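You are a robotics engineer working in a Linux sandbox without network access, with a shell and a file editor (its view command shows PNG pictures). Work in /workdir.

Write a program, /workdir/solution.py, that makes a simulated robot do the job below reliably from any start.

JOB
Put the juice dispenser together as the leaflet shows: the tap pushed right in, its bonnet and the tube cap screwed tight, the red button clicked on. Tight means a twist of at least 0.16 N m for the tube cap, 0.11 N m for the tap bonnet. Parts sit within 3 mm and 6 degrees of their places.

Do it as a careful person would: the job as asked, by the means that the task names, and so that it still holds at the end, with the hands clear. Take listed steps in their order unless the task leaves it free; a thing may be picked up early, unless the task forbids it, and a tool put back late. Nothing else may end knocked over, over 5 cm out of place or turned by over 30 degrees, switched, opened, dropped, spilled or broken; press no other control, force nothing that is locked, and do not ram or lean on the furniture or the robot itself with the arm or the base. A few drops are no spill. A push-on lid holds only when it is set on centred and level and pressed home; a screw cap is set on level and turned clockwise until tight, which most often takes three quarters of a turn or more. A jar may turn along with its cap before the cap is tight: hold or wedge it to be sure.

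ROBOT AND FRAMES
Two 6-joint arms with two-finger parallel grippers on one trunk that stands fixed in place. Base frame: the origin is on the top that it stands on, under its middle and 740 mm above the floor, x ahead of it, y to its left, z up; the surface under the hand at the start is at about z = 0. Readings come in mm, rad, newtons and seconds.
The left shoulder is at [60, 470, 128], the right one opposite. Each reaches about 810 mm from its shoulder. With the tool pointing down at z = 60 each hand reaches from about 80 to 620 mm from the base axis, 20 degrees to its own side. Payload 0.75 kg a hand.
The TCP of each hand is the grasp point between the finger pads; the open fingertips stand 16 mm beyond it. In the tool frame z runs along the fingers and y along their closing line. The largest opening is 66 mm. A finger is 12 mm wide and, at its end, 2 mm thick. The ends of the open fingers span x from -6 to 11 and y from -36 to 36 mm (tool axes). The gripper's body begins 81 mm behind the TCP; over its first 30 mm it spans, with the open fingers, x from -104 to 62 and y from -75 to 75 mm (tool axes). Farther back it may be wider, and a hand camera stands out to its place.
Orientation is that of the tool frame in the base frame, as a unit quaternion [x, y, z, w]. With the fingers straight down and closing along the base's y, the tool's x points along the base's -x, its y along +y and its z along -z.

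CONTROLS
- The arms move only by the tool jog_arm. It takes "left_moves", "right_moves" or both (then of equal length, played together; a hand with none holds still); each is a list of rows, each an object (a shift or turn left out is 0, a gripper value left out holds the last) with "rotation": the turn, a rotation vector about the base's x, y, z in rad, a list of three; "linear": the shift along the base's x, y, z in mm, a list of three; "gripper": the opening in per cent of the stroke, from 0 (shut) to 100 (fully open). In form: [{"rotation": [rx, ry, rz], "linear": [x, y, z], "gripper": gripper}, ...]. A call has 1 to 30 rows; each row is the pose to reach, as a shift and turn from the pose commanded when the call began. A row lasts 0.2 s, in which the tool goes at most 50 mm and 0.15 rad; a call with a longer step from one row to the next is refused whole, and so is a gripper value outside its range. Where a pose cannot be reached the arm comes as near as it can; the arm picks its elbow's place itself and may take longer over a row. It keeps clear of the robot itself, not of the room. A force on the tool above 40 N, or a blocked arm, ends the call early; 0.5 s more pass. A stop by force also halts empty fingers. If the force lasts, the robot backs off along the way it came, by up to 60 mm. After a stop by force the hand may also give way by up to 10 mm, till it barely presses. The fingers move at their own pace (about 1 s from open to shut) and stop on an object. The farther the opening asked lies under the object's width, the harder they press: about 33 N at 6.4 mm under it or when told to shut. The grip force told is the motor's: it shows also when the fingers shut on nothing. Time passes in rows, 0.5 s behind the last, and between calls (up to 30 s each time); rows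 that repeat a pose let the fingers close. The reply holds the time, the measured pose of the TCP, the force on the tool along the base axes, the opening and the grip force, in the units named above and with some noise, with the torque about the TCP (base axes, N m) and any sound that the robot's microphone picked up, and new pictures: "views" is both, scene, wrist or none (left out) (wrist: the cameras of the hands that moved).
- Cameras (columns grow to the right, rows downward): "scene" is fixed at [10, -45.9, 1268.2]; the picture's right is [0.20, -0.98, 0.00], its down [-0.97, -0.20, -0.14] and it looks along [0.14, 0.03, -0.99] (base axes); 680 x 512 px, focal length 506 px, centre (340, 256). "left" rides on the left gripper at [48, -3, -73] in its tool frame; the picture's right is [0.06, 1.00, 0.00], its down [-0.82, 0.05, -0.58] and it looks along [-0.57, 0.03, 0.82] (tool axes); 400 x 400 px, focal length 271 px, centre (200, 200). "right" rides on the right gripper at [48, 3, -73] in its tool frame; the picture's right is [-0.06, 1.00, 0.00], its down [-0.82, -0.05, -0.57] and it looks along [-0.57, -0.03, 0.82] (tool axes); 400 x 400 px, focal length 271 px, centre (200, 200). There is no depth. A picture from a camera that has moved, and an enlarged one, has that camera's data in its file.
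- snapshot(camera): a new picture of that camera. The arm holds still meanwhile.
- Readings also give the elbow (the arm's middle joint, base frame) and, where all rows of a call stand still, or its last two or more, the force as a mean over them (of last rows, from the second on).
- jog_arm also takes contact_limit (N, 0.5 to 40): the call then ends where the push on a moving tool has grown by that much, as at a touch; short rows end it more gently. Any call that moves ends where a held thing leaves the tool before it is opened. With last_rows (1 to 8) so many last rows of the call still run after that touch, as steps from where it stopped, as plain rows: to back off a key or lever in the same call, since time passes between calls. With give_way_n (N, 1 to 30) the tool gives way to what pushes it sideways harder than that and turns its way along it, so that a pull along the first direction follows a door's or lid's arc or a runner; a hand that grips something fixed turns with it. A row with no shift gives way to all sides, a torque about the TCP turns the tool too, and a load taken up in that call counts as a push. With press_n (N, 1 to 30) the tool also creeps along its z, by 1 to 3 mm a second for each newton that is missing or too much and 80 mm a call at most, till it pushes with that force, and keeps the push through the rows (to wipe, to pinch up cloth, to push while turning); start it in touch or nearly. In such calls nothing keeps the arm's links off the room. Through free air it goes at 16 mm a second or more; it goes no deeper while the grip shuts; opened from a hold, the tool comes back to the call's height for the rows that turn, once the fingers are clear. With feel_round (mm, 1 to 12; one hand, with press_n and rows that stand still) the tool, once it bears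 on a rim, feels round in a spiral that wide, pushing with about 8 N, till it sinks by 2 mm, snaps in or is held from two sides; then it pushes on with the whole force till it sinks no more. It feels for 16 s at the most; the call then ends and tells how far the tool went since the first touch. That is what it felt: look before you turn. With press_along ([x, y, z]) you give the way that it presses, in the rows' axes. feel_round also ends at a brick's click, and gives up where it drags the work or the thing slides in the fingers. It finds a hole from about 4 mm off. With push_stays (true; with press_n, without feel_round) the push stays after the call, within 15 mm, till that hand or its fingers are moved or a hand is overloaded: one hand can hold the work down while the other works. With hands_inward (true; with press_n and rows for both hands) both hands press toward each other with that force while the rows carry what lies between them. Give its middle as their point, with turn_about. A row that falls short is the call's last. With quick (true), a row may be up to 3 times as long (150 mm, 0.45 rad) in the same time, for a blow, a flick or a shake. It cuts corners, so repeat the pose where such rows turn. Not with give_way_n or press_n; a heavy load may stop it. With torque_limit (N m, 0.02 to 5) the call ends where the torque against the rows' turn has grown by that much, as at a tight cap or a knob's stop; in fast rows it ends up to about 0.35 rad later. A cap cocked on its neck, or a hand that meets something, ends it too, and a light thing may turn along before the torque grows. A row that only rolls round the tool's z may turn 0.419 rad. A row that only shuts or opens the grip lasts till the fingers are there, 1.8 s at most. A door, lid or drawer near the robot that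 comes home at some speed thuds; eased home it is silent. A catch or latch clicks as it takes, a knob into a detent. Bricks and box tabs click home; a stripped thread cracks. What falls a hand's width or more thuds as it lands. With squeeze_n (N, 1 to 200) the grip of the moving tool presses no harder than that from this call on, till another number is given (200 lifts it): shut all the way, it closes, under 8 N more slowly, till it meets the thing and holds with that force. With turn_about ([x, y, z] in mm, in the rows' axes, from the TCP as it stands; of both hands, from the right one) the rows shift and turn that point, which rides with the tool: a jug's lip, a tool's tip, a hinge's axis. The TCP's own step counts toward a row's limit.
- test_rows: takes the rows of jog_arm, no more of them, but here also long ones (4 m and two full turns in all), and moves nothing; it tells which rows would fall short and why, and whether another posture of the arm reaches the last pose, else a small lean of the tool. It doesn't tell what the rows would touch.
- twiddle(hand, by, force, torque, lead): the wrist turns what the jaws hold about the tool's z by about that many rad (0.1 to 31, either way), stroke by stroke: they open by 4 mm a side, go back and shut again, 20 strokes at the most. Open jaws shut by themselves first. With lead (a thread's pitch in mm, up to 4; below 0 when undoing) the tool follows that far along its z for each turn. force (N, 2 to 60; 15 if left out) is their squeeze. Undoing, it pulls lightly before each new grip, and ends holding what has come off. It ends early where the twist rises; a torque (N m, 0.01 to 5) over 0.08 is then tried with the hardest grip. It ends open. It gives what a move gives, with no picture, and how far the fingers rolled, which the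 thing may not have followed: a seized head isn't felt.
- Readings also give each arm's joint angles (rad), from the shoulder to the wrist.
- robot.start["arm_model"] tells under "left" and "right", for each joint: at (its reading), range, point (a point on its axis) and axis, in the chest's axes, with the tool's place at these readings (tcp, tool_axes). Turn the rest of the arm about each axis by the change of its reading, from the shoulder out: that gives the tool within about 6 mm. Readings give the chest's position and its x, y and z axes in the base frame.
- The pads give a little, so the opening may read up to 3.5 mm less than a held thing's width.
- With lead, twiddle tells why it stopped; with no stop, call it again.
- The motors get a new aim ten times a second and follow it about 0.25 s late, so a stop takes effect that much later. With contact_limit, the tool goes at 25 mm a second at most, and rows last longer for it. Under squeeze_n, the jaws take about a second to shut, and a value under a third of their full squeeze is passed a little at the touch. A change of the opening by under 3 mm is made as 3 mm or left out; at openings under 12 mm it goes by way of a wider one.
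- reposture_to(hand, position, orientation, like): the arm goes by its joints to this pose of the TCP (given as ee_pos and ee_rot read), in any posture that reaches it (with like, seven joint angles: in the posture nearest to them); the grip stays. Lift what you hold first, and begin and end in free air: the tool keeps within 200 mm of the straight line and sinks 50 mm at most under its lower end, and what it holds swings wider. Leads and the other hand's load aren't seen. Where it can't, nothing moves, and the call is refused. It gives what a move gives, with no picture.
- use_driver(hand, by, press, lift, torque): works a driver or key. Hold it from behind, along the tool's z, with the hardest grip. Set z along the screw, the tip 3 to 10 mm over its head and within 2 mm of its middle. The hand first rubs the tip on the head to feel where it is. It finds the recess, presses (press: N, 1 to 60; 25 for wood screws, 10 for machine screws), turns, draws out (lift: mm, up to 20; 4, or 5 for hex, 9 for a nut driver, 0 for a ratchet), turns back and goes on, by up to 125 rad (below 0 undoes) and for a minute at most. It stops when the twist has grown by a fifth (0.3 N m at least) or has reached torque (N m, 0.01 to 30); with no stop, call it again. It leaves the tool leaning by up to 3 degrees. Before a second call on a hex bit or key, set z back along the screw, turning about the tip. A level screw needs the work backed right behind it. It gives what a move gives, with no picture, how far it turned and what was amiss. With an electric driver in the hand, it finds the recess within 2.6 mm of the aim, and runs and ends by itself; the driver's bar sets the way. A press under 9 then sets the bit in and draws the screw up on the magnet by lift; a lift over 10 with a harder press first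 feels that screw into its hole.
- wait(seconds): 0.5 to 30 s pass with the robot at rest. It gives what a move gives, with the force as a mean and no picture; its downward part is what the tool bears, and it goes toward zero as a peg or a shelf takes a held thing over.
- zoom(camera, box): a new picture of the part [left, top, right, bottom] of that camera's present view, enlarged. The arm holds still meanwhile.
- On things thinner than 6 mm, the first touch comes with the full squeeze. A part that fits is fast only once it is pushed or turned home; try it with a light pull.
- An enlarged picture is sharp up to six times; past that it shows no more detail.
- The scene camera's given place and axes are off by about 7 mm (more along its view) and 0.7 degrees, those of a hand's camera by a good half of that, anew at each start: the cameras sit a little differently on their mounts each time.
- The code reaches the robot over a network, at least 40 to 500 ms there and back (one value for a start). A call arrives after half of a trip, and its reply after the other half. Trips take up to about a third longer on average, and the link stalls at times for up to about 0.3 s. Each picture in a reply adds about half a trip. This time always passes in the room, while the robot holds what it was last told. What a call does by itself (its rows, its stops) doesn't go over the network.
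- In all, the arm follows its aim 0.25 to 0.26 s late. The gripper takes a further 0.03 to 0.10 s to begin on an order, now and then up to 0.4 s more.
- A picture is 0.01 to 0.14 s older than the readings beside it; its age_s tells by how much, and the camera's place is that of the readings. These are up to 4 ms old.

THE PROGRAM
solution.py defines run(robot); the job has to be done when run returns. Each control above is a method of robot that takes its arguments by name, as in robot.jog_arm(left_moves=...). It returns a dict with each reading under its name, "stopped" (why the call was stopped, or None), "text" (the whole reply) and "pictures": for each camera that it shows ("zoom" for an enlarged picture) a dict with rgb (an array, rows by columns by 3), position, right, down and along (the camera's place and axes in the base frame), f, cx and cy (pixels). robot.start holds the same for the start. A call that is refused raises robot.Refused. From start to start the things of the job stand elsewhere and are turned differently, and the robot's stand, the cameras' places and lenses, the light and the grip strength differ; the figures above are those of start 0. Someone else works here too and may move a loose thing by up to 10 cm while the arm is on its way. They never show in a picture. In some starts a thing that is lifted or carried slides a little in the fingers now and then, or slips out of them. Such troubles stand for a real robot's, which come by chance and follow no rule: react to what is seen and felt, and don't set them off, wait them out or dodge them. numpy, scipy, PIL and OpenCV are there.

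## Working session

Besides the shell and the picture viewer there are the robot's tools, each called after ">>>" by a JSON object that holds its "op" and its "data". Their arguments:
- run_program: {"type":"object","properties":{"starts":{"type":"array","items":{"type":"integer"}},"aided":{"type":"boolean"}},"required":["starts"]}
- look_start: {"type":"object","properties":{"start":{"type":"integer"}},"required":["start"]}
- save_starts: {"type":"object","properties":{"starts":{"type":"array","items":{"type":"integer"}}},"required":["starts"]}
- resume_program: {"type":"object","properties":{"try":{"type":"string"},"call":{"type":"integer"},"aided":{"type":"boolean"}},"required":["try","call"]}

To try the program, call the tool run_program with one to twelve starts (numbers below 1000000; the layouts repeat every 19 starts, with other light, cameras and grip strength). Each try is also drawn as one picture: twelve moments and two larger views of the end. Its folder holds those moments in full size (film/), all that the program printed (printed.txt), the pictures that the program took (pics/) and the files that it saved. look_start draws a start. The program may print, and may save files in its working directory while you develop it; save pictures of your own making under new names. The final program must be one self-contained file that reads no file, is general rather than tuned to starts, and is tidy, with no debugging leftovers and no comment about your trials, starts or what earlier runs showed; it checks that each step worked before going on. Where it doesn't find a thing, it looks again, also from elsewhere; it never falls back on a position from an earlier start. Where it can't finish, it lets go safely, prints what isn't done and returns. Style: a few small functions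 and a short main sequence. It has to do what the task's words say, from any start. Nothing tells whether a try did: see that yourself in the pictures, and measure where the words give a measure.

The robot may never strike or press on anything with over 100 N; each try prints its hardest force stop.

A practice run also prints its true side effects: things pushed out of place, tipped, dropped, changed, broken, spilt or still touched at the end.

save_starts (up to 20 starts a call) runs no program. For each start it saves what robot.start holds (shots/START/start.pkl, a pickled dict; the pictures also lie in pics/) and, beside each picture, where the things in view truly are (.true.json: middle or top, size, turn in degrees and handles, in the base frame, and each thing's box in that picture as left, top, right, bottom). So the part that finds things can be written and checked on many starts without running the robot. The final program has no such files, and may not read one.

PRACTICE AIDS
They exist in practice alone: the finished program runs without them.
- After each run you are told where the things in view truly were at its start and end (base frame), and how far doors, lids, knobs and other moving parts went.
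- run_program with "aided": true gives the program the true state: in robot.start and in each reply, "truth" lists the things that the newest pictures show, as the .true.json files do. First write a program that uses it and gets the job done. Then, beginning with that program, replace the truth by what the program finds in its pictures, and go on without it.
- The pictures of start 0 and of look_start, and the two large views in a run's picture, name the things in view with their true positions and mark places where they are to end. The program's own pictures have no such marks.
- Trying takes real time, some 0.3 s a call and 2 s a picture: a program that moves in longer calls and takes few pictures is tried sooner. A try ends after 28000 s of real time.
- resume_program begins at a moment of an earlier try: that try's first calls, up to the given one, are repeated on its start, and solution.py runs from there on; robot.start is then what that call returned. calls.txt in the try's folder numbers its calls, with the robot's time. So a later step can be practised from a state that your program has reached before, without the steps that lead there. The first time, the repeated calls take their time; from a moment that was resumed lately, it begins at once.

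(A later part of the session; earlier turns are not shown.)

```bash
cd /workdir; cat src/c_vision.py
```

```text
# ---------------------------------------------------------------- pictures

# Where a picture was taken from: the arm's side, its joints, and the camera's pose in the tool frame.
Stance = namedtuple('Stance', 'side q mount')


class View:
    """A picture from a hand's camera."""

    def __init__(self, picture, arm):
        self.rgb, self.f = picture['rgb'], picture['f']
        self.centre = np.array([picture['cx'], picture['cy']]) - 0.5
        self.size = np.array(self.rgb.shape[1::-1])
        self.image = cv2.GaussianBlur(16 * np.sqrt(self.rgb.astype(np.float32) + 8), (0, 0), 0.7)
        u, _, v = np.linalg.svd(np.c_[picture['right'], picture['down'], picture['along']])
        camera = shift(*picture['position'])
        camera[:3, :3] = u @ v
        self.stance = Stance(arm.side, arm.q, inv(arm.reading) @ camera)
        self.mask = np.zeros(self.rgb.shape[:2], np.uint8)
        self.blockers, self.maps, self.table = [], None, None

    def pixels(self, points):
        return self.centre + self.f * points[..., :2] / np.maximum(points[..., 2:], 1)

    def rays(self, pixels):
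        return np.concatenate([(pixels - self.centre) / self.f, np.ones_like(pixels[..., :1])], -1)

    def cover(self, points):
        """Masks the convex body with these corners, given in the camera's frame."""
        corners = np.clip(self.pixels(points), -1e4, 1e4).astype(np.int32)
        cv2.fillConvexPoly(self.mask, cv2.convexHull(corners), 1)

    def shows(self, points):
        """Which points, in the camera's frame, are in the picture and behind nothing known."""
        uv = self.pixels(points)
        ok = (points[:, Z] > 10) & (uv > 2).all(1) & (uv < self.size - 3).all(1)
        ok[ok] = self.mask[uv[ok, 1].astype(int), uv[ok, 0].astype(int)] == 0
        for model, pose in self.blockers:
            into = inv(pose)
            ok[ok] = ~hidden(model, into[:3, 3], apply(into, points[ok]), 0.3)
        return ok

    def project(self, model, pose, spacing=4):
        """A model's edge points that show: in its own frame, in the camera's and in the picture, with their normals."""
        own, ways, dark = outline(model, inv(pose)[:3, 3], spacing * max(norm(pose[:3, 3]), 60) / self.f)
        points = apply(pose, own)
        uv, ok = self.pixels(points), self.shows(points)
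        along = self.pixels(points + 0.1 * ways @ pose[:3, :3].T) - uv
        normals = along[:, ::-1] * (-1, 1) / (norm(along, axis=1, keepdims=True) + 1e-12)
        return own[ok], points[ok], uv[ok], normals[ok], dark[ok]

    def sample(self, uv):
        uv = uv.astype(np.float32)
        return cv2.remap(self.image, uv[..., 0], uv[..., 1], cv2.INTER_LINEAR, borderMode=cv2.BORDER_REPLICATE)

    def nearest_edges(self, uv, normals, dark, reach):
        """For each point the offset to the likeliest edge along its normal, and a weight."""
        steps = np.arange(-reach - 1, reach + 1.01, 0.5)
        across = uv[:, None] + steps[:, None] * normals[:, None]
        along = normals[:, None, ::-1] * (1, -1)
        profile = np.mean([self.sample(across + k * along) for k in (-1.5, 0, 1.5)], axis=0)
        rise = profile[:, 2:] - profile[:, :-2]
        slope = norm(rise, axis=2) * ~(dark[:, None] & (rise.sum(2) < 0))
        before, here, after = slope[:, :-2], slope[:, 1:-1], slope[:, 2:]
        merit = ((here >= before) & (here > after)) * here / (here + 12) * np.exp(-1.4 * (steps[2:-2] / reach) ** 2)
        best = np.arange(len(uv)), merit.argmax(1)
        a, b, c = before[best], here[best], after[best]
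        offset = steps[2:-2][best[1]] + 0.5 * np.clip(0.5 * (a - c) / np.minimum(a - 2 * b + c, -1e-6), -0.5, 0.5)
        return offset, (merit[best] > 0) * b * b / (b * b + 36)


def edge_maps(image, blur):
    """How clearly each pixel lies on an edge whose normal has one of eight directions."""
    gx, gy = cv2.Sobel(image, cv2.CV_32F, 1, 0) / 8, cv2.Sobel(image, cv2.CV_32F, 0, 1) / 8
    xx, xy, yy = (gx * gx).sum(2), (gx * gy).sum(2), (gy * gy).sum(2)
    maps = []
    for a in circle(16)[:8]:
        energy = np.float32(np.cos(a) ** 2 * xx + np.sin(2 * a) * xy + np.sin(a) ** 2 * yy)
        clear = (energy / (xx + yy + 1e-3)) ** 4 * energy / (energy + 50)
        maps.append(cv2.GaussianBlur(cv2.dilate(clear, np.ones((3, 3))), (0, 0), blur))
    return maps


def direction_bins(normals):
    return np.round(np.arctan2(normals[:, 1], normals[:, 0]) * 8 / PI).astype(int) % 8


def peaks(scores, count, spacing):
    scores = scores.copy()
    for _ in range(count):
        v, u = np.unravel_index(scores.argmax(), scores.shape)
        yield u, v, scores[v, u]
        scores[max(0, v - spacing):v + spacing + 1, max(0, u - spacing):u + spacing + 1] = -np.inf


def likely_shifts(view, model, pose, radius):
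    """The picture shifts within the radius at which the model's outline matches best."""
    _, _, uv, normals, _ = view.project(model, pose, 6)
    if view.maps is None:
        view.maps = [np.where(view.mask, 0.15, m) for m in edge_maps(view.image, 1.5)]
    maps = [np.pad(m, radius, constant_values=0.15) for m in view.maps]
    scores = np.zeros((2 * radius + 1, 2 * radius + 1))
    for (u, v), k in zip(np.round(uv).astype(int), direction_bins(normals)):
        scores += maps[k][v:v + 2 * radius + 1, u:u + 2 * radius + 1]
    return [np.array([u, v]) - radius for u, v, _ in peaks(scores, 3, 4)]


SIZE_ERROR = 0.2


class Fit:
    """A model's pose in the camera's frame, refined on the picture's edges from an uncertain guess."""

    def __init__(self, view, model, guess, covariance, reach, jump=None):
        self.pose, self.score, self.count, self.settled = guess, 0.0, 0, False
        prior = inv(covariance)
        for radius in [r for r in (12, 9, 7, 5, 4, 3) if r <= reach] + [2.5, 2, 1.5]:
            own, points, uv, normals, dark = view.project(model, self.pose)
            if len(uv) < 10:
                return
            slope = np.c_[normals, -(normals * points[:, :2]).sum(1) / points[:, Z]] * view.f / points[:, Z:]
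            slope = slope @ self.pose[:3, :3]
            jacobian = np.c_[slope, np.cross(own, slope)]
            if jump is None:
                offset, weight = view.nearest_edges(uv, normals, dark, radius)
            else:
                offset, weight, jump = normals @ jump, np.full(len(uv), 0.03), None
            misfit = offset * (weight[0] != 0.03)
            depth = np.r_[own.mean(0) - inv(self.pose)[:3, 3], 0, 0, 0] * SIZE_ERROR / norm(own.std(0))
            for _ in range(4):
                weighted = jacobian.T * (weight / (1 + (misfit / (0.4 * radius)) ** 2) ** 2)
                damped = np.linalg.solve(np.eye(6) + weighted @ jacobian @ np.outer(depth, depth), weighted)
                information, pull = damped @ jacobian, damped @ offset
                step = np.linalg.solve(information + prior, pull - prior @ to_vector(inv(guess) @ self.pose))
                misfit = offset - jacobian @ step
            self.pose = self.pose @ to_pose(step)
        self.information, self.pull = information, pull - information @ step
        self.count, self.score = len(uv), float(np.mean(weight * np.exp(-misfit ** 2)))
        error = to_vector(inv(guess) @ self.pose)
        self.surprise = float(np.sqrt(error @ prior @ error))


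def best_fit(view, model, guess, covariance):
    """Fits the model, searching as widely as the covariance of the guess calls for."""
    spread = guess[:3, :3] @ covariance[:3, :3] @ guess[:3, :3].T
    radius = int(3 * np.sqrt(spread[X, X] + spread[Y, Y]) * view.f / max(guess[Z, 3], 50))
    fits = [Fit(view, model, guess, covariance, radius)]
    if radius > 5:
        fits += [Fit(view, model, guess, covariance, radius / 3 + 3, jump)
                 for jump in likely_shifts(view, model, guess, min(radius, 90))]
    return max(fits, key=lambda fit: fit.score and fit.score - 0.002 * fit.surprise ** 2)


# ---------------------------------------------------------------- searching a picture

TABLE = np.array([(-60, -600), (700, 600)])


def table_grid(corners, step):
    """Points of the table top between two corners, in rows of rising y."""
    x, y = np.meshgrid(*(np.arange(low, high, step) for low, high in np.transpose(corners)))
    return np.stack([x, y, 0 * x], -1)


def colour_maps(image, table):
    """How clearly each pixel has each colour, judged against the colour of the table."""
    r, g, b = np.moveaxis(2 * np.log(image / table), -1, 0)
    grey = np.minimum(2 * (b - r) - 0.14, 0.7 - (b - r))
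    cues = {'blue': b - r - 0.6, 'red': r - g - 0.35, 'dark': np.minimum(-g - 0.45, 0.6 - np.abs(b - r)),
            'grey': np.minimum(grey, g + 0.55), 'pale': np.minimum(grey, g + 0.2), 'wood': np.minimum(2 * (r - b) - 0.18, g + 0.4)}
    return {name: np.clip(0.5 + 4 * cue, 0, 1) for name, cue in cues.items()}


def tint(view, name, pose):
    """How well the colours fit a thing at this pose in the camera's frame."""
    return np.mean([colour_maps(view.sample(view.pixels(apply(pose, at))[None]), view.table)[colour].mean()
                    for colour, at in LOOKS[name][1].items()])


class Overhead:
    """A view redrawn from straight above, in layers for the heights at which a thing's edges lie."""
    CELL, STOREY, BORDER = 2.0, 8.0, 130

    def __init__(self, view, camera):
        self.view, self.camera, self.layers = view, camera, {}
        spots = table_grid(TABLE, 20).reshape(-1, 3)
        spots = spots[view.shows(apply(inv(camera), spots)) & (norm(spots - camera[:3, 3], axis=1) < 1.8 * camera[Z, 3])]
        view.table = np.median(view.sample(view.pixels(apply(inv(camera), spots))[None])[0], axis=0)
        self.middle = spots.mean(0)
        self.ground = table_grid([spots.min(0)[:2] - 20, spots.max(0)[:2] + 20], self.CELL)

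    def layer(self, storey):
        if storey not in self.layers:
            uv = self.view.pixels(apply(inv(self.camera), self.ground + (0, 0, storey * self.STOREY))).astype(np.float32)
            image, seen = self.view.sample(uv), cv2.remap(1 - self.view.mask, uv, None, cv2.INTER_NEAREST)
            maps = {**dict(enumerate(edge_maps(image, 1.0))), **colour_maps(image, self.view.table)}
            self.layers[storey] = {key: np.pad(np.uint8(255 * plane * seen), self.BORDER) for key, plane in maps.items()}
        return self.layers[storey]

    def gather(self, keys, points):
        """For each spot of the table the mean of the named maps at these offsets from it."""
        rows, columns = self.ground.shape[:2]
        storeys = np.round(points[:, Z] / self.STOREY).astype(int)
        slant = (self.camera[:2, 3] - self.middle[:2]) / self.camera[Z, 3]
        cells = np.round((points[:, :2] + np.outer(storeys * self.STOREY - points[:, Z], slant)) / self.CELL).astype(int)
        total = np.zeros((rows, columns), np.uint16)
        for key, storey, (u, v) in zip(keys, storeys, cells + self.BORDER):
            total += self.layer(storey)[key][v:v + rows, u:u + columns]
        return total / np.float32(255 * len(points))

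    def candidates(self, name):
        """The likeliest poses of a thing, each after its score."""
        poses, colours = LOOKS[name]
        best, which = np.zeros(self.ground.shape[:2], np.float32), np.zeros(self.ground.shape[:2], int)
        for k, pose in enumerate(poses):
            eye = apply(inv(shift(*self.middle) @ pose), self.camera[:3, 3])
            points, ways, _ = outline(MODELS[name], eye, 3 + EXTENT[name] / 12)
            points, ways = apply(pose, points), ways @ pose[:3, :3].T
            level = np.abs(ways[:, Z]) < 0.9
            scores = self.gather(direction_bins(ways[level, 1::-1] * (1, -1)), points[level])
            scores *= 0.3 + sum(self.gather([colour] * len(at), apply(pose, at)) for colour, at in colours.items()) / len(colours)
            which[scores > best], best = k, np.maximum(best, scores)
        return [(score, shift(*self.ground[v, u]) @ poses[which[v, u]]) for u, v, score in peaks(best, 4, 8)]


# ---------------------------------------------------------------- calibration

def spread(sideways, up, tilt, yaw):
    """Covariance of a pose in its own frame."""
    return np.diag(np.square([sideways, sideways, up, tilt, tilt, yaw]))


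def on_table(pose, sideways, yaw):
    """Covariance of the pose of a thing that rests on the table, whichever side is up."""
    carry = adjoint(inv(pose) @ shift(*pose[:3, 3]))
    return carry @ spread(sideways, 0.4, 0.004, yaw) @ carry.T


class Survey:
    """Least squares over all sightings for joint offsets, camera mounts and resting things.

    The unknowns are six joint offsets and six mount errors for each arm,
    and six more for each place at which a thing has rested.
    """
    SIGMA = np.array(2 * ([0.02, 0.02, 0.02, 0.06, 0.05, 0.01] + [4] * 3 + [0.007] * 3))
    CAMERA_NOISE, MODEL_NOISE = spread(0.5, 0.5, 0.002, 0.002), spread(0.2, 0.5, 0.004, 0.003)

    def __init__(self):
        self.errors, self.covariance = np.zeros(24), np.diag(self.SIGMA ** 2)
        self.places, self.priors, self.sightings = [], [], []

    def offsets(self, side):
        return self.errors[6 - 6 * side:][:6]

    def mount(self, stance):
        return stance.mount @ to_pose(self.errors[12 - 6 * stance.side:][:6])

    def camera(self, stance):
        """The camera's pose, and how it moves with the calibration errors."""
        side, first, jacobian = stance.side, 6 - 6 * stance.side, np.zeros((6, 24))
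        frames = chain(side, stance.q + self.offsets(side))
        pose = frames[-1] @ self.mount(stance)
        for j, axis in enumerate(AXES):
            jacobian[:, first + j] = adjoint(inv(pose) @ frames[j])[:, 3 + axis] * (-side if axis == Z else 1)
        jacobian[:, first + 6:first + 12] = np.eye(6)
        return pose, jacobian

    def add_place(self, pose, covariance):
        self.places.append(pose)
        self.priors.append((pose, inv(covariance)))
        self.covariance = np.pad(self.covariance, (0, 6))
        self.covariance[-6:, -6:] = covariance
        return len(self.places) - 1

    def linearise(self, stance, pose):
        """A pose as the camera should see it, how that moves with the errors and the pose, and the noise left over."""
        camera, jacobian = self.camera(stance)
        pose = inv(camera) @ pose
        carry = adjoint(inv(pose))
        return pose, np.c_[-carry @ jacobian, np.eye(6)], carry @ self.CAMERA_NOISE @ carry.T + self.MODEL_NOISE

    def predict(self, stance, place):
        """A place as the camera should see it, with its covariance."""
        pose, jacobian, noise = self.linearise(stance, self.places[place])
        unknowns = np.r_[0:24, 24 + 6 * place:30 + 6 * place]
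        return pose, jacobian @ self.covariance[np.ix_(unknowns, unknowns)] @ jacobian.T + noise

    def preview(self, stance, pose):
        """The same for a pose that is taken to be exact."""
        pose, jacobian, noise = self.linearise(stance, pose)
        return pose, jacobian[:, :24] @ self.covariance[:24, :24] @ jacobian[:, :24].T + noise

    def solve(self):
        for _ in range(2):
            size = len(self.covariance)
            normal, pull = np.zeros((size, size)), np.zeros(size)
            normal[:24, :24], pull[:24] = np.diag(self.SIGMA ** -2), -self.errors / self.SIGMA ** 2
            for k, (pose, weight) in enumerate(self.priors):
                own = slice(24 + 6 * k, 30 + 6 * k)
                normal[own, own], pull[own] = weight, -weight @ to_vector(inv(pose) @ self.places[k])
            for stance, place, fit in self.sightings:
                pose, jacobian, noise = self.linearise(stance, self.places[place])
                unknowns = np.r_[0:24, 24 + 6 * place:30 + 6 * place]
                damp = inv(np.eye(6) + fit.information @ noise)
                weight, error = damp @ fit.information, to_vector(inv(pose) @ fit.pose)
                trust = 1 / (1 + error @ weight @ error / 15) if fit.settled else 1
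                normal[np.ix_(unknowns, unknowns)] += trust * jacobian.T @ weight @ jacobian
                pull[unknowns] += trust * jacobian.T @ (weight @ error + damp @ fit.pull)
                fit.settled = True
            self.covariance = inv(normal)
            step = self.covariance @ pull
            self.errors += step[:24]
            self.places = [pose @ to_pose(d) for pose, d in zip(self.places, step[24:].reshape(-1, 6))]
```

```bash
cd /workdir; cat src/d_robot.py src/e_looking.py
```

```text
# ---------------------------------------------------------------- the arms

FULL_GAP = 66.0
# Cross-sections of a finger: z, lowest x, highest x, inner and outer face beyond the half gap.
FINGER = np.array([(16, -3, 9, 0, 2), (8, -6, 12, 0.5, 5), (0, -8, 14, 1, 8), (-10, -12, 16, 2, 11), (-20, -15, 19, 2.5, 15),
                   (-30, -19, 23, 3, 20), (-40, -23, 27, 4, 25), (-52, -28, 35, 5, 28), (-62, -28, 33, 6, 28),
                   (-72, -20, 25, 6, 28)])
# Spheres (x, y, z, radius) that stand for the gripper's body and its cameras.
GRIPPER = np.array([(x, y, z, 10) for x in (-10, 14) for y in range(-68, 69, 17) for z in (-88, -98)]
                   + [(35, 0, -90, 8), (53, 0, -90, 17), (-50, 0, -128, 15), (-8, 0, -122, 36), (-8, 0, -160, 38), (0, 0, -200, 42)]
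                   + [(x, y, z, 19) for x, z in ((-97, -119), (-80, -124)) for y in (-12, 12)], float)
COARSE = np.r_[0:8 * len(FINGER):7, -len(GRIPPER) - 14:0]
ARM_BASE = [Tube(113, -128, -44), Tube(50, -128, 50)]
PLAY = np.array([0.5] * 3 + [0.008] * 3)
# Half the dead band that friction leaves between each joint's command and its reading.
DEAD_BAND = np.radians([0.1, 0.65, 0.55, 0.1, 0.2, 0.1])


def finger_corners(gap, side, grow=0.0):
    """Corners of one finger in the tool frame, four for each cross-section."""
    return np.array([[(x, side * (gap / 2 + y), z + grow) for x in (x0 - grow, x1 + grow) for y in (y0 - grow, y1 + grow)]
                     for z, x0, x1, y0, y1 in FINGER])


class Arm:
    """One arm. Its methods take true poses and make up for calibration errors and joint friction."""

    def __init__(self, cell, name, side):
        self.cell, self.name, self.side = cell, name, side
        self.held, self.grip = None, None
        self.read(cell.robot.start)
        self.command, self.sag = self.reading, np.zeros(6)
        self.lens = View(cell.robot.start['pictures'][name], self)

    def read(self, reply):
        self.reading = shift(*reply[self.name + '_ee_pos'])
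        self.reading[:3, :3] = Rotation.from_quat(reply[self.name + '_ee_rot']).as_matrix()
        self.gap, self.force = reply[self.name + '_finger_gap'], np.array(reply[self.name + '_contact_force'])
        self.moment = np.array(reply[self.name + '_moment'])
        self.q = self.nearest(self.reading, np.delete(reply[self.name + '_joint angles'], 2))

    def nearest(self, pose, q):
        """The joints for a pose, if they lie close to the given ones."""
        exact = joints_for(self.side, pose)
        return exact if np.abs(exact - q).max() < 0.5 else q

    @property
    def joints(self):
        return self.q + self.cell.survey.offsets(self.side)

    @property
    def pose(self):
        return chain(self.side, self.joints)[-1]

    @property
    def other(self):
        return next(arm for arm in self.cell.arms if arm is not self)

    def spheres(self, q, gap):
        """Centres and radii of spheres that fill the arm, for one posture or many."""
        frames = chain(self.side, q)
        fingers = np.concatenate([finger_corners(gap, side).reshape(-1, 3) for side in (-1, 1)])
        shoulder, elbow, wrist = (frames[j][..., None, :3, 3] for j in (1, 2, 4))
        share = np.linspace(0, 1, 7)[:, None]
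        centres = [apply(frames[-1], np.r_[fingers, GRIPPER[:, :3]]),
                   elbow + share * (wrist - elbow), shoulder + share * (elbow - shoulder)]
        return np.concatenate(centres, -2), np.r_[np.zeros(len(fingers)), GRIPPER[:, 3], [38] * 7, [48] * 7]

    def room_beside(self, q, other_q):
        """The room between this arm and the other one, less the margin that the robot insists on."""
        (own, radii), (others, sizes) = self.spheres(q, FULL_GAP), self.other.spheres(other_q, self.other.gap)
        gaps = norm(own[..., COARSE, None, :] - others[..., None, COARSE, :], axis=-1) - radii[COARSE, None] - sizes[COARSE]
        return gaps.min((-1, -2)) - 15

    def rows(self, poses):
        base = self.command
        return [{'linear': (pose[:3, 3] - base[:3, 3]).tolist(), 'rotation': to_vector(pose @ inv(base))[3:].tolist()}
                for pose in poses]

    def jog(self, poses, gap=None):
        """Commands poses as the motors read them; tells whether they were all within reach."""
        poses = [step for a, b in zip([self.command, *poses], poses) for step in between(a, b, 45, 0.14)]
        for first in range(0, len(poses), 30):
            batch = poses[first:first + 30]
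            rows = self.rows(batch)
            if gap is not None:
                rows[0]['gripper'] = float(np.clip(100 * gap / FULL_GAP, 0, 100))
            reply = self.cell.call('jog_arm', **{self.name + '_moves': rows})
            if reply.get('stopped') or 'out of reach' in reply['text']:
                self.command = chain(self.side, self.q + self.sag)[-1]
                if reply.get('stopped'):
                    raise Trouble(reply['stopped'])
                return False
            self.command = batch[-1]
        return True

    def follow(self, path, pace=35, free=True, gap=None):
        """Goes through postures, leading each joint by its dead band; free means that nothing is touched."""
        start = anchor = self.q
        lead, way, poses = self.nearest(self.command, start) - start, np.zeros(6), []
        for goal in np.array(path) - self.cell.survey.offsets(self.side):
            goal = np.where(np.abs(goal - anchor) > 0.0008, goal, anchor)
            way = np.where(goal != anchor, np.sign(goal - anchor), way)
            lead = np.where(way != 0, self.sag + way * DEAD_BAND, lead)
            probe = chain(self.side, np.linspace(anchor, goal, 9))[-1]
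            length, angle = np.max([apart(a, b) for a, b in zip(probe, probe[1:])], axis=0) * 8
            count = int(max(length / pace, angle / min(0.1, pace / 150))) + 1
            poses += list(chain(self.side, np.linspace(anchor, goal, count + 1)[1:] + lead)[-1])
            anchor = goal
        if self.jog(poses + poses[-1:], gap) and free:
            lag = self.nearest(self.command, self.q) - self.q
            moved = (way != 0) & (np.abs(self.q - start) > 0.002)
            self.sag = np.where(moved, lag - way * DEAD_BAND, np.clip(self.sag, lag - DEAD_BAND, lag + DEAD_BAND))

    def glide(self, goal, pace=12, free=True):
        """Moves the tool on a straight line."""
        path = joints_for(self.side, np.array(between(self.pose, goal, pace, 0.08)))
        if np.isnan(path).any() or np.abs(np.diff(np.r_[[self.joints], path], axis=0)).max() > 1:
            raise Trouble(f'the {self.name} arm cannot go straight to its goal')
        self.follow(path, 1.3 * pace, free)

    def error(self, goal):
        """The shift and the turn, about the base's axes, that would take the tool to the goal."""
        return np.r_[goal[:3, 3] - self.pose[:3, 3], to_vector(goal @ inv(self.pose))[3:]]

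    def settle(self, goal, tolerance=(0.6, 0.6, 1.5)):
        """Creeps up to a pose in free air, till it is within the tolerances along the base's axes."""
        for attempt in range(12):
            error = self.error(goal)
            if (np.abs(error) < np.r_[tolerance, [0.012] * 3] * (1 + attempt / 10)).all():
                break
            if not self.jog([nudged(self.command, 0.65 * error)]):
                break

    def push(self, goal, way, force, beyond=4.0, step=3.0):
        """Presses on along the line through the goal till the force is met, something snaps or the goal is well passed."""
        for _ in range(60):
            error = self.error(goal)
            short = error[:3] @ way
            if -self.force @ way > force or short < -beyond or self.cell.snapped:
                break
            error[:3] -= short * way
            command = nudged(self.command, 0.6 * (error - error.clip(-PLAY, PLAY)) + np.r_[step * way, 0, 0, 0])
            if not self.jog([command, command]):
                break

    def bear(self, last, goal, force=None):
        """Takes what is gripped from one pose to the next, pressing along the tool if a force is given."""
        error, axis = self.error(last).reshape(2, 3), goal[:3, Z]
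        deeper = error[0] @ axis
        error = 0.5 * (error - np.outer(error @ axis, axis))
        if force:
            error[0] += axis * np.clip(min(0.2 * (force + self.force @ axis), deeper + 9), -2, 2)
        self.jog([nudged(self.command, error.ravel()) @ inv(last) @ goal] * 3)

    def twist(self, readings=1):
        """The torque against turning clockwise, as a mean of so many readings."""
        moments = [self.moment]
        while len(moments) < readings:
            self.cell.call('wait', seconds=0.5)
            moments.append(self.moment)
        return -np.mean(moments, axis=0) @ self.pose[:3, Z]

    def relax(self):
        """Takes the strain off the joints without moving."""
        self.jog(between(self.command, chain(self.side, self.q + self.sag)[-1], 6, 0.03))

    def set_gap(self, gap):
        self.jog([self.command], gap)


# ---------------------------------------------------------------- the workplace

class Thing:
    """A thing with its pose, its place in the survey, and the thing that it sits in."""

    def __init__(self, name):
        self.name, self.model, self.handle = name, MODELS[name], HANDLES.get(name)
        self.pose = self.place = self.base = None


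class Cell:
    """The robot, what it knows about the things, and ways to look and to move among them."""

    def __init__(self, robot):
        self.robot, self.survey = robot, Survey()
        self.things = {name: Thing(name) for name in MODELS}
        self.things['pole'].pose = self.things['clutter'].pose = np.eye(4)
        self.arms = self.left, self.right = Arm(self, 'left', 1), Arm(self, 'right', -1)
        self.random, self.snapped = np.random.default_rng(0), False

    def call(self, control, **arguments):
        try:
            reply = getattr(self.robot, control)(**arguments)
        except self.robot.Refused as refusal:
            raise Trouble(f'refused: {refusal}') from None
        for arm in self.arms:
            if arm.name + '_ee_pos' in reply:
                arm.read(reply)
            if arm.held:
                arm.held.pose = arm.pose @ arm.grip
        self.snapped = 'snap' in reply['text'].partition('heard')[2]
        return reply

    def put(self, thing, pose):
        """Notes a thing's new pose; what sits in it goes along."""
        for other in self.things.values():
            if other.base is thing and thing.pose is not None:
                self.put(other, pose @ inv(thing.pose) @ other.pose)
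        thing.pose = pose

    def expect(self, thing, pose, covariance):
        """Notes that a thing now rests about there."""
        self.put(thing, pose)
        thing.place = self.survey.add_place(pose, covariance)

    def hand_view(self, arm, point=None, zoom=2):
        """A new picture from the hand with the fingers masked, enlarged about the point if one is given."""
        lens, mount = arm.lens, self.survey.mount(arm.lens.stance)
        if point is None:
            view = arm.lens = View(self.call('snapshot', camera=arm.name)['pictures'][arm.name], arm)
        else:
            half = lens.size / 2 / zoom
            middle = np.clip(lens.pixels(apply(inv(arm.pose @ mount), point)), half, lens.size - half)
            box = np.r_[middle - half, middle + half].astype(int).tolist()
            view = View(self.call('zoom', camera=arm.name, box=box)['pictures']['zoom'], arm)
        for side in -1, 1:
            corners = apply(inv(mount), finger_corners(arm.gap, side, 1.2))
            for a, b in zip(corners[:8], corners[1:]):
                view.cover(np.r_[a, b])
        return view

    def known(self, but=()):
        return [thing for thing in self.things.values() if thing.pose is not None and thing not in but]

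    def in_view(self, view, thing, pose):
        """The share of a thing that the view would show at this pose; notes in the view what stands in the way."""
        into = inv(self.survey.camera(view.stance)[0])
        view.blockers = [(other.model, into @ other.pose) for other in self.known(but=[thing, self.things['clutter']])]
        return view.shows(apply(into @ pose, SURFACE[thing.name])).mean()

    def match(self, view, thing, guess, covariance):
        self.in_view(view, thing, np.eye(4))
        return best_fit(view, thing.model, guess, covariance)

    def sight(self, view, thing, least=0.4):
        """Measures a resting thing in a view; tells whether it was there."""
        fit = self.match(view, thing, *self.survey.predict(view.stance, thing.place))
        if fit.score < least * CLARITY.get(thing.name, 1) or fit.surprise > 6:
            return False
        self.survey.sightings.append((view.stance, thing.place, fit))
        self.survey.solve()
        self.put(thing, self.survey.camera(view.stance)[0] @ fit.pose)
        return True

    def sight_held(self, view, arm, least=0.35):
        """Measures how the held thing sits in the fingers, where it may have slid down; tells whether it was there."""
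        mount, carry = self.survey.mount(view.stance), adjoint(inv(arm.grip))
        play = carry @ np.diag(np.square([2, 1, 2, 0.03, 0.05, 0.02])) @ carry.T
        down = -arm.pose[Z, :3] * (1, 0, 1)
        fits = [self.match(view, arm.held, inv(mount) @ shift(*slid * down) @ arm.grip, play) for slid in (0, 6, 12, 18)]
        fit = max(fits, key=lambda fit: fit.score - 0.03 * fits.index(fit))
        if fit.score < least * CLARITY.get(arm.held.name, 1):
            return False
        arm.grip = mount @ fit.pose
        arm.held.pose = arm.pose @ arm.grip
        return True

    def clearance(self, arm, q, gap=None, but=(), load=None):
        """The least distance from the arm, and from a load (thing, grip), to everything else."""
        centres, radii = arm.spheres(q, arm.gap if gap is None else gap)
        room = np.min(centres[..., Z] - radii + 15 * (radii == 0), axis=-1)
        room = np.minimum(room, np.min((distance(ARM_BASE, shift(*SHOULDER[arm.side]), centres) - radii)[..., :-14], -1))
        if load:
            points = apply(load[1], SURFACE[load[0].name])
            centres = np.concatenate([centres, apply(chain(arm.side, q)[-1], points)], -2)
            radii, but = np.r_[radii, np.zeros(len(points))], [*but, load[0]]
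            room = np.minimum(room, np.min(centres[..., -len(points):, Z], axis=-1))
        for thing in self.known(but):
            near = norm(centres[..., :2] - thing.pose[:2, 3], axis=-1) - radii < EXTENT[thing.name] + 40
            if near.any():
                gaps = np.full(near.shape, 40.0)
                gaps[near] = distance(thing.model, thing.pose, centres[near]) - np.broadcast_to(radii, near.shape)[near]
                room = np.minimum(room, gaps.min(-1))
        return np.minimum(room, arm.room_beside(q, arm.other.joints))

    def route(self, arm, goal, gap, margin):
        """The shortest chain of postures to the goal that keeps the margin, if a random roadmap holds one."""
        ends, load = np.array([arm.joints, goal]), arm.held and (arm.held, arm.grip)
        tips, rooms = chain(arm.side, ends)[-1][:, :3, 3], self.clearance(arm, ends, gap, load=load) - 2

        def clear(q):
            needed = rooms + 0.25 * norm(chain(arm.side, q)[-1][:, None, :3, 3] - tips, axis=2)
            return self.clearance(arm, q, gap, load=load) > np.minimum(needed.min(1), margin)

        def passable(a, b):
            return clear(np.linspace(a, b, int(np.abs(b - a).max() / 0.04) + 2)).all()

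        if passable(*ends):
            return [goal]
        share, back, fold, scatter = self.random.uniform((-0.4, -0.1, -0.5, 0), (1.4, 1, 0.9, 0.8), (400, 4)).T
        nodes = ends[0] + share.clip(0, 1)[:, None] * (goal - ends[0]) + self.random.normal(size=(400, 6)) * scatter[:, None] ** 3
        nodes[:, [1, 2, 4]] += np.c_[-back, fold, back - fold] * np.sqrt(scatter)[:, None]
        nodes = nodes.clip(LOWEST, HIGHEST)
        nodes = np.r_[ends, nodes[clear(nodes)][:160]]
        costs, tested = norm((nodes[:, None] - nodes) * (1, 1, 1, 0.7, 0.7, 0.3), axis=2) ** 1.3 + 0.1, set()
        for _ in range(400):
            before, way = dijkstra(costs, indices=1, return_predecessors=True)[1], [0]
            while way[-1] != 1 and before[0] >= 0:
                way.append(before[way[-1]])
            for a, b in set(zip(way, way[1:])) - tested:
                if not passable(nodes[a], nodes[b]):
                    costs[a, b] = costs[b, a] = np.inf
                    break
                tested.add((a, b))
            else:
                return list(nodes[way[1:]])

    def travel(self, arm, goal, gap=None):
        """Takes the arm to a posture, or to a pose, through free air."""
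        q = goal if goal.ndim == 1 else joints_for(arm.side, goal)
        if slack(q) < -0.1:
            raise Trouble(f'the {arm.name} arm cannot reach its goal')
        path = next(filter(None, (self.route(arm, q, max(arm.gap, gap or 0), margin) for margin in (22, 16, 10))), None)
        if not path:
            raise Trouble(f'the {arm.name} arm finds no free way')
        arm.follow(path, 25 if arm.held else 35, gap=gap)


# ---------------------------------------------------------------- finding things

REST = np.array([0, -0.2, 0.9, 0, 1.9, 0])
# Postures from which a hand overlooks its half of the table.
STATIONS = np.array([(waist, -0.45, 1.49, 0, 2.08, 0) for waist in (0.15, 0.8, 1.45)]
                    + [(waist, 0.21, 0.98, 0, 1.95, 0) for waist in (1.15, 0.75, 0.35)])
HAND_CAMERA = np.array([48, 0, -73.0])
FREE_SIGHT = np.array([-np.sin(0.36), 0, np.cos(0.36)])


def station_views(cell):
    views = []
    for arm in cell.arms:
        for q in STATIONS:
            if cell.clearance(arm, q, FULL_GAP) > 25:
                cell.travel(arm, q, FULL_GAP)
                views.append(cell.hand_view(arm))
        cell.travel(arm, REST)
    return views


def viewpoints(cell, arm, point, distances, count, room=30):
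    """Free postures, as unlike each other as may be, in which the hand's camera sees the point ahead of the fingers."""
    spin, lean, roll = cell.random.uniform((-PI, 0, -PI), (PI, 0.8, PI), (1500, 3)).T
    poses = turn(Z, spin) @ turn(Y, lean) @ turn(Z, roll) @ turn(Y, PI)
    sight = HAND_CAMERA + cell.random.uniform(*distances, (len(poses), 1)) * FREE_SIGHT
    poses[:, :3, 3] = point - np.einsum('nij,nj->ni', poses[:, :3, :3], sight)
    q = joints_for(arm.side, poses[poses[:, Z, :3] @ FREE_SIGHT < -0.7])
    q = q[(slack(q) > 0.05) & (np.abs(q[:, 3]) < 1.3)]
    q = q[cell.clearance(arm, q, FULL_GAP) > room] if len(q) else q
    chosen = list(q[norm(q - arm.joints, axis=1).argsort()[:1]])
    while 0 < len(chosen) < min(count, len(q)):
        chosen.append(q[norm((q[:, None] - chosen) * (2, 2, 2, 1.5, 1.5, 0.8), axis=2).min(1).argmax()])
    return chosen


def views_of(cell, arm, point, distances, count, room=30):
    """Takes pictures of a point from several sides, one after the other."""
    postures = viewpoints(cell, arm, point, distances, count, room)
    while postures:
        cell.travel(arm, postures.pop(int(norm(np.array(postures) - arm.joints, axis=1).argmin())), FULL_GAP)
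        yield cell.hand_view(arm)


def overlaps(cell, thing, pose):
    """Whether a thing at this pose would stand inside another one."""
    points = apply(pose, SURFACE[thing.name])
    return any(np.mean(distance(other.model, other.pose, points) < 1) > 0.15
               for other in cell.known(but=[thing, cell.things['clutter']]))


def support(cell, views, thing, pose):
    """How strongly the views agree that the thing is at this pose, and the sightings that speak for it."""
    merits, sightings = [], []
    for view in views:
        if cell.in_view(view, thing, pose) > 0.5:
            guess, doubt = cell.survey.preview(view.stance, pose)
            fit = cell.match(view, thing, guess, doubt + on_table(pose, 2, 0.05))
            merits.append(min(fit.score / CLARITY.get(thing.name, 1), 1) * (0.3 + tint(view, thing.name, fit.pose)))
            if merits[-1] > 0.3:
                sightings.append((view.stance, fit))
    weights = 0.7 ** np.arange(len(merits))
    return np.dot(sorted(merits, reverse=True), weights) / (0.4 + weights.sum()), sightings


def search(cell, views, things):
    """Looks for things anywhere on the table; returns those that it does not find."""
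    hints = {thing: [] for thing in things}
    for view in views:
        view.blockers = []
        overhead = Overhead(view, cell.survey.camera(view.stance)[0])
        for thing in things:
            thing.pose = None
            hints[thing] += overhead.candidates(thing.name)
    for thing in things:
        poses = []
        for _, pose in sorted(hints[thing], key=lambda hint: -hint[0]):
            if len(poses) < 6 and not overlaps(cell, thing, pose) and all(np.dot(apart(pose, p), (1, 40)) > 14 for p in poses):
                poses.append(pose)
        merit, sightings, pose = max(((*support(cell, views, thing, pose), pose) for pose in poses),
                                     key=lambda found: found[0], default=(0, [], None))
        if merit > 0.3:
            cell.expect(thing, pose, on_table(pose, 30, 0.2))
            cell.survey.sightings += [(stance, thing.place, fit) for stance, fit in sightings]
            cell.survey.solve()
            thing.pose = cell.survey.places[thing.place]
    return [thing for thing in things if thing.pose is None]


def find(cell, thing):
    """Looks for a thing that is not where it was: first around there, then all over the table."""
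    thing.base, views = None, []
    if thing.pose is not None:
        point = thing.pose[:3, 3] * (1, 1, 0)
        arm = min(cell.arms, key=lambda arm: norm(point - SHOULDER[arm.side]))
        views = list(views_of(cell, arm, point, (300, 400), 4))
        cell.travel(arm, REST)
    for _ in range(2):
        if views and not search(cell, views, [thing]):
            return
        views += station_views(cell)
    if search(cell, views, [thing]):
        raise Trouble(f'the {thing.name} is nowhere to be seen')


def calibrate(cell, arm):
    """Measures the stand, and the clearest things around it, from very different postures."""
    things, seen = cell.things, 0
    for view in views_of(cell, arm, apply(things['stand'].pose, np.array([0, -20, 100])), (260, 380), 6, 39):
        seen += cell.sight(view, things['stand'])
        for thing in (things[name] for name in ('block', 'grid', 'cap', 'lid')):
            if thing.pose is not None and cell.in_view(view, thing, thing.pose) > 0.8:
                cell.sight(view, thing, 0.55)
    cell.travel(arm, REST)
    if seen < 3:
        raise Trouble(f'the {arm.name} hand does not see the stand')


def look_around(cell):
    """Finds the stand and the parts, and calibrates both arms."""
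    things = cell.things
    for arm in cell.arms:
        arm.follow([np.r_[arm.joints[0], REST[1:]], REST], gap=FULL_GAP)
    views = station_views(cell)
    for name in 'stand', 'leaflet':
        search(cell, views, [things[name]])
    if things['stand'].pose is None:
        find(cell, things['stand'])
    for arm in cell.arms:
        calibrate(cell, arm)
    missing = search(cell, views, [things[name] for name in list(LOOKS)[2:]])
    for point in table_grid([(150, -300), (500, 301)], 300).reshape(-1, 3):
        if missing:
            arm = cell.left if point[Y] > 0 else cell.right
            views += views_of(cell, arm, point, (300, 380), 2)
            cell.travel(arm, REST)
            missing = search(cell, views, missing)
    if missing:
        raise Trouble('not found: ' + ', '.join(thing.name for thing in missing))
    things['clutter'].pose = None
    cell.expect(things['plunger'], things['holder'].pose @ shift(35, -21, 10), spread(3, 0.5, 0.02, 0.01))
    things['plunger'].base = things['holder']
```

```bash
cd /workdir; cat src/f_handling.py src/h_main.py
```

```text
# ---------------------------------------------------------------- picking up and putting down

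LIFT = np.array([30 * UP, 60 * UP])


def opening(thing, extra):
    return min(FULL_GAP, max(thing.handle.width + extra, 16))


def effort(cell, arm, poses, offsets, gap, but=(), load=None):
    """How awkward it is to be at each pose and at these offsets from it; infinite where it cannot be."""
    q = joints_for(arm.side, np.stack([poses] + [shift(*offset) @ poses for offset in offsets], 1))
    free = slack(q).min(1)
    free[np.abs(q - q[:, :1]).max((1, 2)) > 1] = -1
    cost, ok = np.full(len(poses), np.inf), free > 0
    if ok.any():
        room = cell.clearance(arm, q[ok], gap, but, load).min(1)
        cost[ok] = (np.where(room > 0, 0.08 * np.maximum(15 - room, 0), np.inf)
                    + 4 * np.maximum(0.35 - free[ok], 0) + 0.1 * np.abs(q[ok, 0, 5]))
    return cost


def best_turn(cell, arm, thing, pose, grasps, offsets, gap):
    """For each grasp the least effort with the thing at this pose, and the turn of the thing that gives it."""
    spins = thing.handle.turns
    cost = effort(cell, arm, ((pose @ spins)[None] @ grasps[:, None]).reshape(-1, 4, 4), offsets, gap, [thing])
    cost = cost.reshape(len(grasps), -1)
    return cost.min(1), spins[cost.argmin(1)]


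def plan_grasp(cell, arm, thing, start, goal, offsets):
    """The effort and the grasp with which the arm best takes the thing from one pose to another."""
    grasps = thing.handle.grasps
    take, spins = best_turn(cell, arm, thing, start, grasps, LIFT, opening(thing, 22))
    bring, _ = best_turn(cell, arm, thing, goal, grasps, offsets, opening(thing, 4))
    lean, slant = (np.arccos((-(start @ grasps)[:, Z, :3] @ way).clip(-1, 1)) for way in (UP, FREE_SIGHT))
    cost = take + bring + 2 * lean + slant + 0.01 * np.abs(grasps[:, X, 3])
    return cost.min(), (spins @ grasps)[cost.argmin()]


def spot(cell, arm, thing):
    """Measures a resting thing from where the hand is, allowing for its having shifted."""
    view = cell.hand_view(arm)
    if not cell.sight(view, thing):
        cell.expect(thing, thing.pose, on_table(thing.pose, 8, 0.15))
        if not cell.sight(view, thing, 0.5):
            raise Trouble(f'the {thing.name} is not where it was')


def check_hold(cell, view, arm):
    if arm.gap < arm.held.handle.width - 6 or not cell.sight_held(view, arm):
        raise Trouble(f'the {arm.held.name} is not properly in the hand')


def pick(cell, arm, thing, grasp):
    """Closes in on the thing by sight, grips it and lifts it."""
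    cell.travel(arm, shift(z=60) @ thing.pose @ grasp, opening(thing, 22))
    for height in 25, 0:
        spot(cell, arm, thing)
        arm.glide(shift(z=height + 5) @ thing.pose @ grasp)
        arm.settle(shift(z=height) @ thing.pose @ grasp, (1.5, 1.5, 3) if height else (0.8, 0.8, 1.0))
    grip = inv(arm.pose) @ thing.pose
    arm.set_gap(0)
    arm.held, arm.grip, thing.base = thing, grip, None
    arm.glide(shift(z=40) @ arm.pose)
    check_hold(cell, cell.hand_view(arm), arm)


def release(cell, arm, way):
    """Opens the fingers a little and draws them off along the given way."""
    thing = arm.held
    arm.relax()
    arm.held = None
    arm.set_gap(opening(thing, 10))
    cell.expect(thing, thing.pose, spread(2, 1.5, 0.02, 0.03))
    arm.glide(shift(*way) @ arm.pose)


def put_down(cell, arm, pose):
    """Sets the held thing on the table."""
    thing = arm.held
    _, spins = best_turn(cell, arm, thing, pose, inv(arm.grip)[None], LIFT, opening(thing, 10))
    pose = pose @ spins[0]
    cell.travel(arm, shift(z=35) @ pose @ inv(arm.grip))
    check_hold(cell, cell.hand_view(arm), arm)
    tool = pose @ inv(arm.grip)
    arm.glide(shift(z=8) @ tool, 6)
    arm.glide(shift(z=1) @ tool, 3, free=False)
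    arm.push(tool, -UP, arm.force[Z] + 4, 5, 2)
    release(cell, arm, 50 * UP)
    cell.expect(thing, pose, on_table(pose, 3, 0.05))
    spot(cell, arm, thing)
    cell.travel(arm, REST)


def free_poses(cell, thing, remoteness, keep_off=()):
    """Poses in which the thing could rest on the table, at spots that are well clear and not remote."""
    spots = table_grid([(80, -400), (500, 401)], 20).reshape(-1, 3)
    obstacles = [(other.model, other.pose) for other in cell.known(but=[thing])] + list(keep_off)
    obstacles += [(ARM_BASE, shift(*shoulder)) for shoulder in SHOULDER.values()]
    room = np.min([distance(model, pose, spots + 5 * UP) for model, pose in obstacles], axis=0) - EXTENT[thing.name]
    cost = np.where(room > 35, remoteness(spots) - np.minimum(room, 90), np.inf)
    lying = LOOKS[thing.name][0] if thing.name in LOOKS else turns(1)
    lying = lying[lying[:, Z, :3] @ thing.pose[Z, :3] > min(0.5, (lying[:, Z, :3] @ thing.pose[Z, :3]).max() - 0.01)]
    for _ in range(6):
        if np.isfinite(cost.min()):
            spot = spots[cost.argmin()]
            cost[norm(spots - spot, axis=1) < 45] = np.inf
            yield from shift(*spot) @ lying[::max(1, len(lying) // 9)]


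def best_arm(cell, thing, start, goal, offsets):
    """The least effort with which either arm takes the thing from one pose to another, its grasp and the arm."""
    return min(((*plan_grasp(cell, arm, thing, start, goal, offsets), arm) for arm in cell.arms), key=lambda plan: plan[0])


def move(cell, thing, choices):
    """Takes a thing to the best of several places on the table, each given after the effort that it will cause later."""
    for thing.handle in [HANDLES[thing.name]] + [SPOUT] * (thing.name == 'tap'):
        best = np.inf, None, None, None
        for later, pose in sorted(choices, key=lambda choice: choice[0]):
            if later + 1 < best[0]:
                cost, grasp, arm = best_arm(cell, thing, thing.pose, pose, LIFT)
                best = min(best, (cost + later, grasp, arm, pose), key=lambda plan: plan[0])
        cost, grasp, arm, pose = best
        if np.isfinite(cost):
            pick(cell, arm, thing, grasp)
            return put_down(cell, arm, pose)
    raise Trouble(f'no arm can move the {thing.name} as needed')


def move_aside(cell, thing, keep_off):
    """Takes a loose thing to a free spot nearby that is clear of the given bodies."""
    poses = free_poses(cell, thing, lambda spots: norm(spots - thing.pose[:3, 3], axis=1), keep_off)
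    move(cell, thing, [(apart(pose, thing.pose)[0] / 150, pose) for pose in poses])


def fetch(cell, thing, goal, offsets):
    """Picks the thing up with the arm that brings it to the goal best, after laying it within that arm's reach."""
    for _ in range(3):
        thing.handle = HANDLES[thing.name]
        cost, grasp, arm = best_arm(cell, thing, thing.pose, goal, offsets)
        if np.isfinite(cost):
            pick(cell, arm, thing, grasp)
            return arm
        poses = free_poses(cell, thing, lambda spots: np.hypot(spots[:, X] - 60, np.abs(spots[:, Y]) + 470))
        move(cell, thing, [(best_arm(cell, thing, pose, goal, offsets)[0], pose) for pose in poses])
    raise Trouble(f'no arm can bring the {thing.name} to its place')


# ---------------------------------------------------------------- the job

def recover(cell, thing):
    """Frees the hands after a mishap and finds out where the thing has got to."""
    for arm in cell.arms:
        arm.relax()
        if arm.held and arm.gap > thing.handle.width - 6 and cell.sight_held(cell.hand_view(arm), arm, 0.25):
            withdraw(cell, arm.other)
            put_down(cell, arm, next(free_poses(cell, thing, lambda spots: norm(spots - thing.pose[:3, 3], axis=1))))
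            return
        arm.held = None
        arm.set_gap(min(arm.gap + 12, FULL_GAP))
        withdraw(cell, arm)
    if not thing.base:
        find(cell, thing)


def persist(cell, thing, action):
    """Does something with a thing, starting over when it goes wrong."""
    for _ in range(3):
        try:
            return action(cell, thing)
        except Trouble as trouble:
            print(f'{thing.name}: {trouble}; trying again')
            recover(cell, thing)
    action(cell, thing)


STEPS = [('fit the drip pan', fit_in_stand, 'pan'), ('fit the drip grid', fit_in_stand, 'grid'),
         ('fit the cooling block', fit_in_stand, 'block'), ('bring the stand within reach', bring_near, 'stand'),
         ('fit the tank', fit, 'tank'), ('push the tap in', fit, 'tap'), ('fit the plunger', fit, 'plunger'),
         ('set the bonnet on', fit, 'bonnet'), ('screw the bonnet tight', screw_bonnet, 'bonnet'),
         ('click the button on', fit, 'button'), ('fit the ice tube', fit, 'tube'),
         ('set the cap on', fit, 'cap'), ('screw the cap tight', screw_cap, 'cap'),
         ('square the tank up', square_up, 'bonnet'), ('put the lid on', fit, 'lid')]


def run(robot):
    cell, to_do = Cell(robot), list(STEPS)
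    try:
        look_around(cell)
        while to_do:
            _, action, name = to_do[0]
            persist(cell, cell.things[name], action)
            to_do.pop(0)
    except Trouble as trouble:
        print(f'Stopped: {trouble}. Not done:', ', '.join(step[0] for step in to_do))
```

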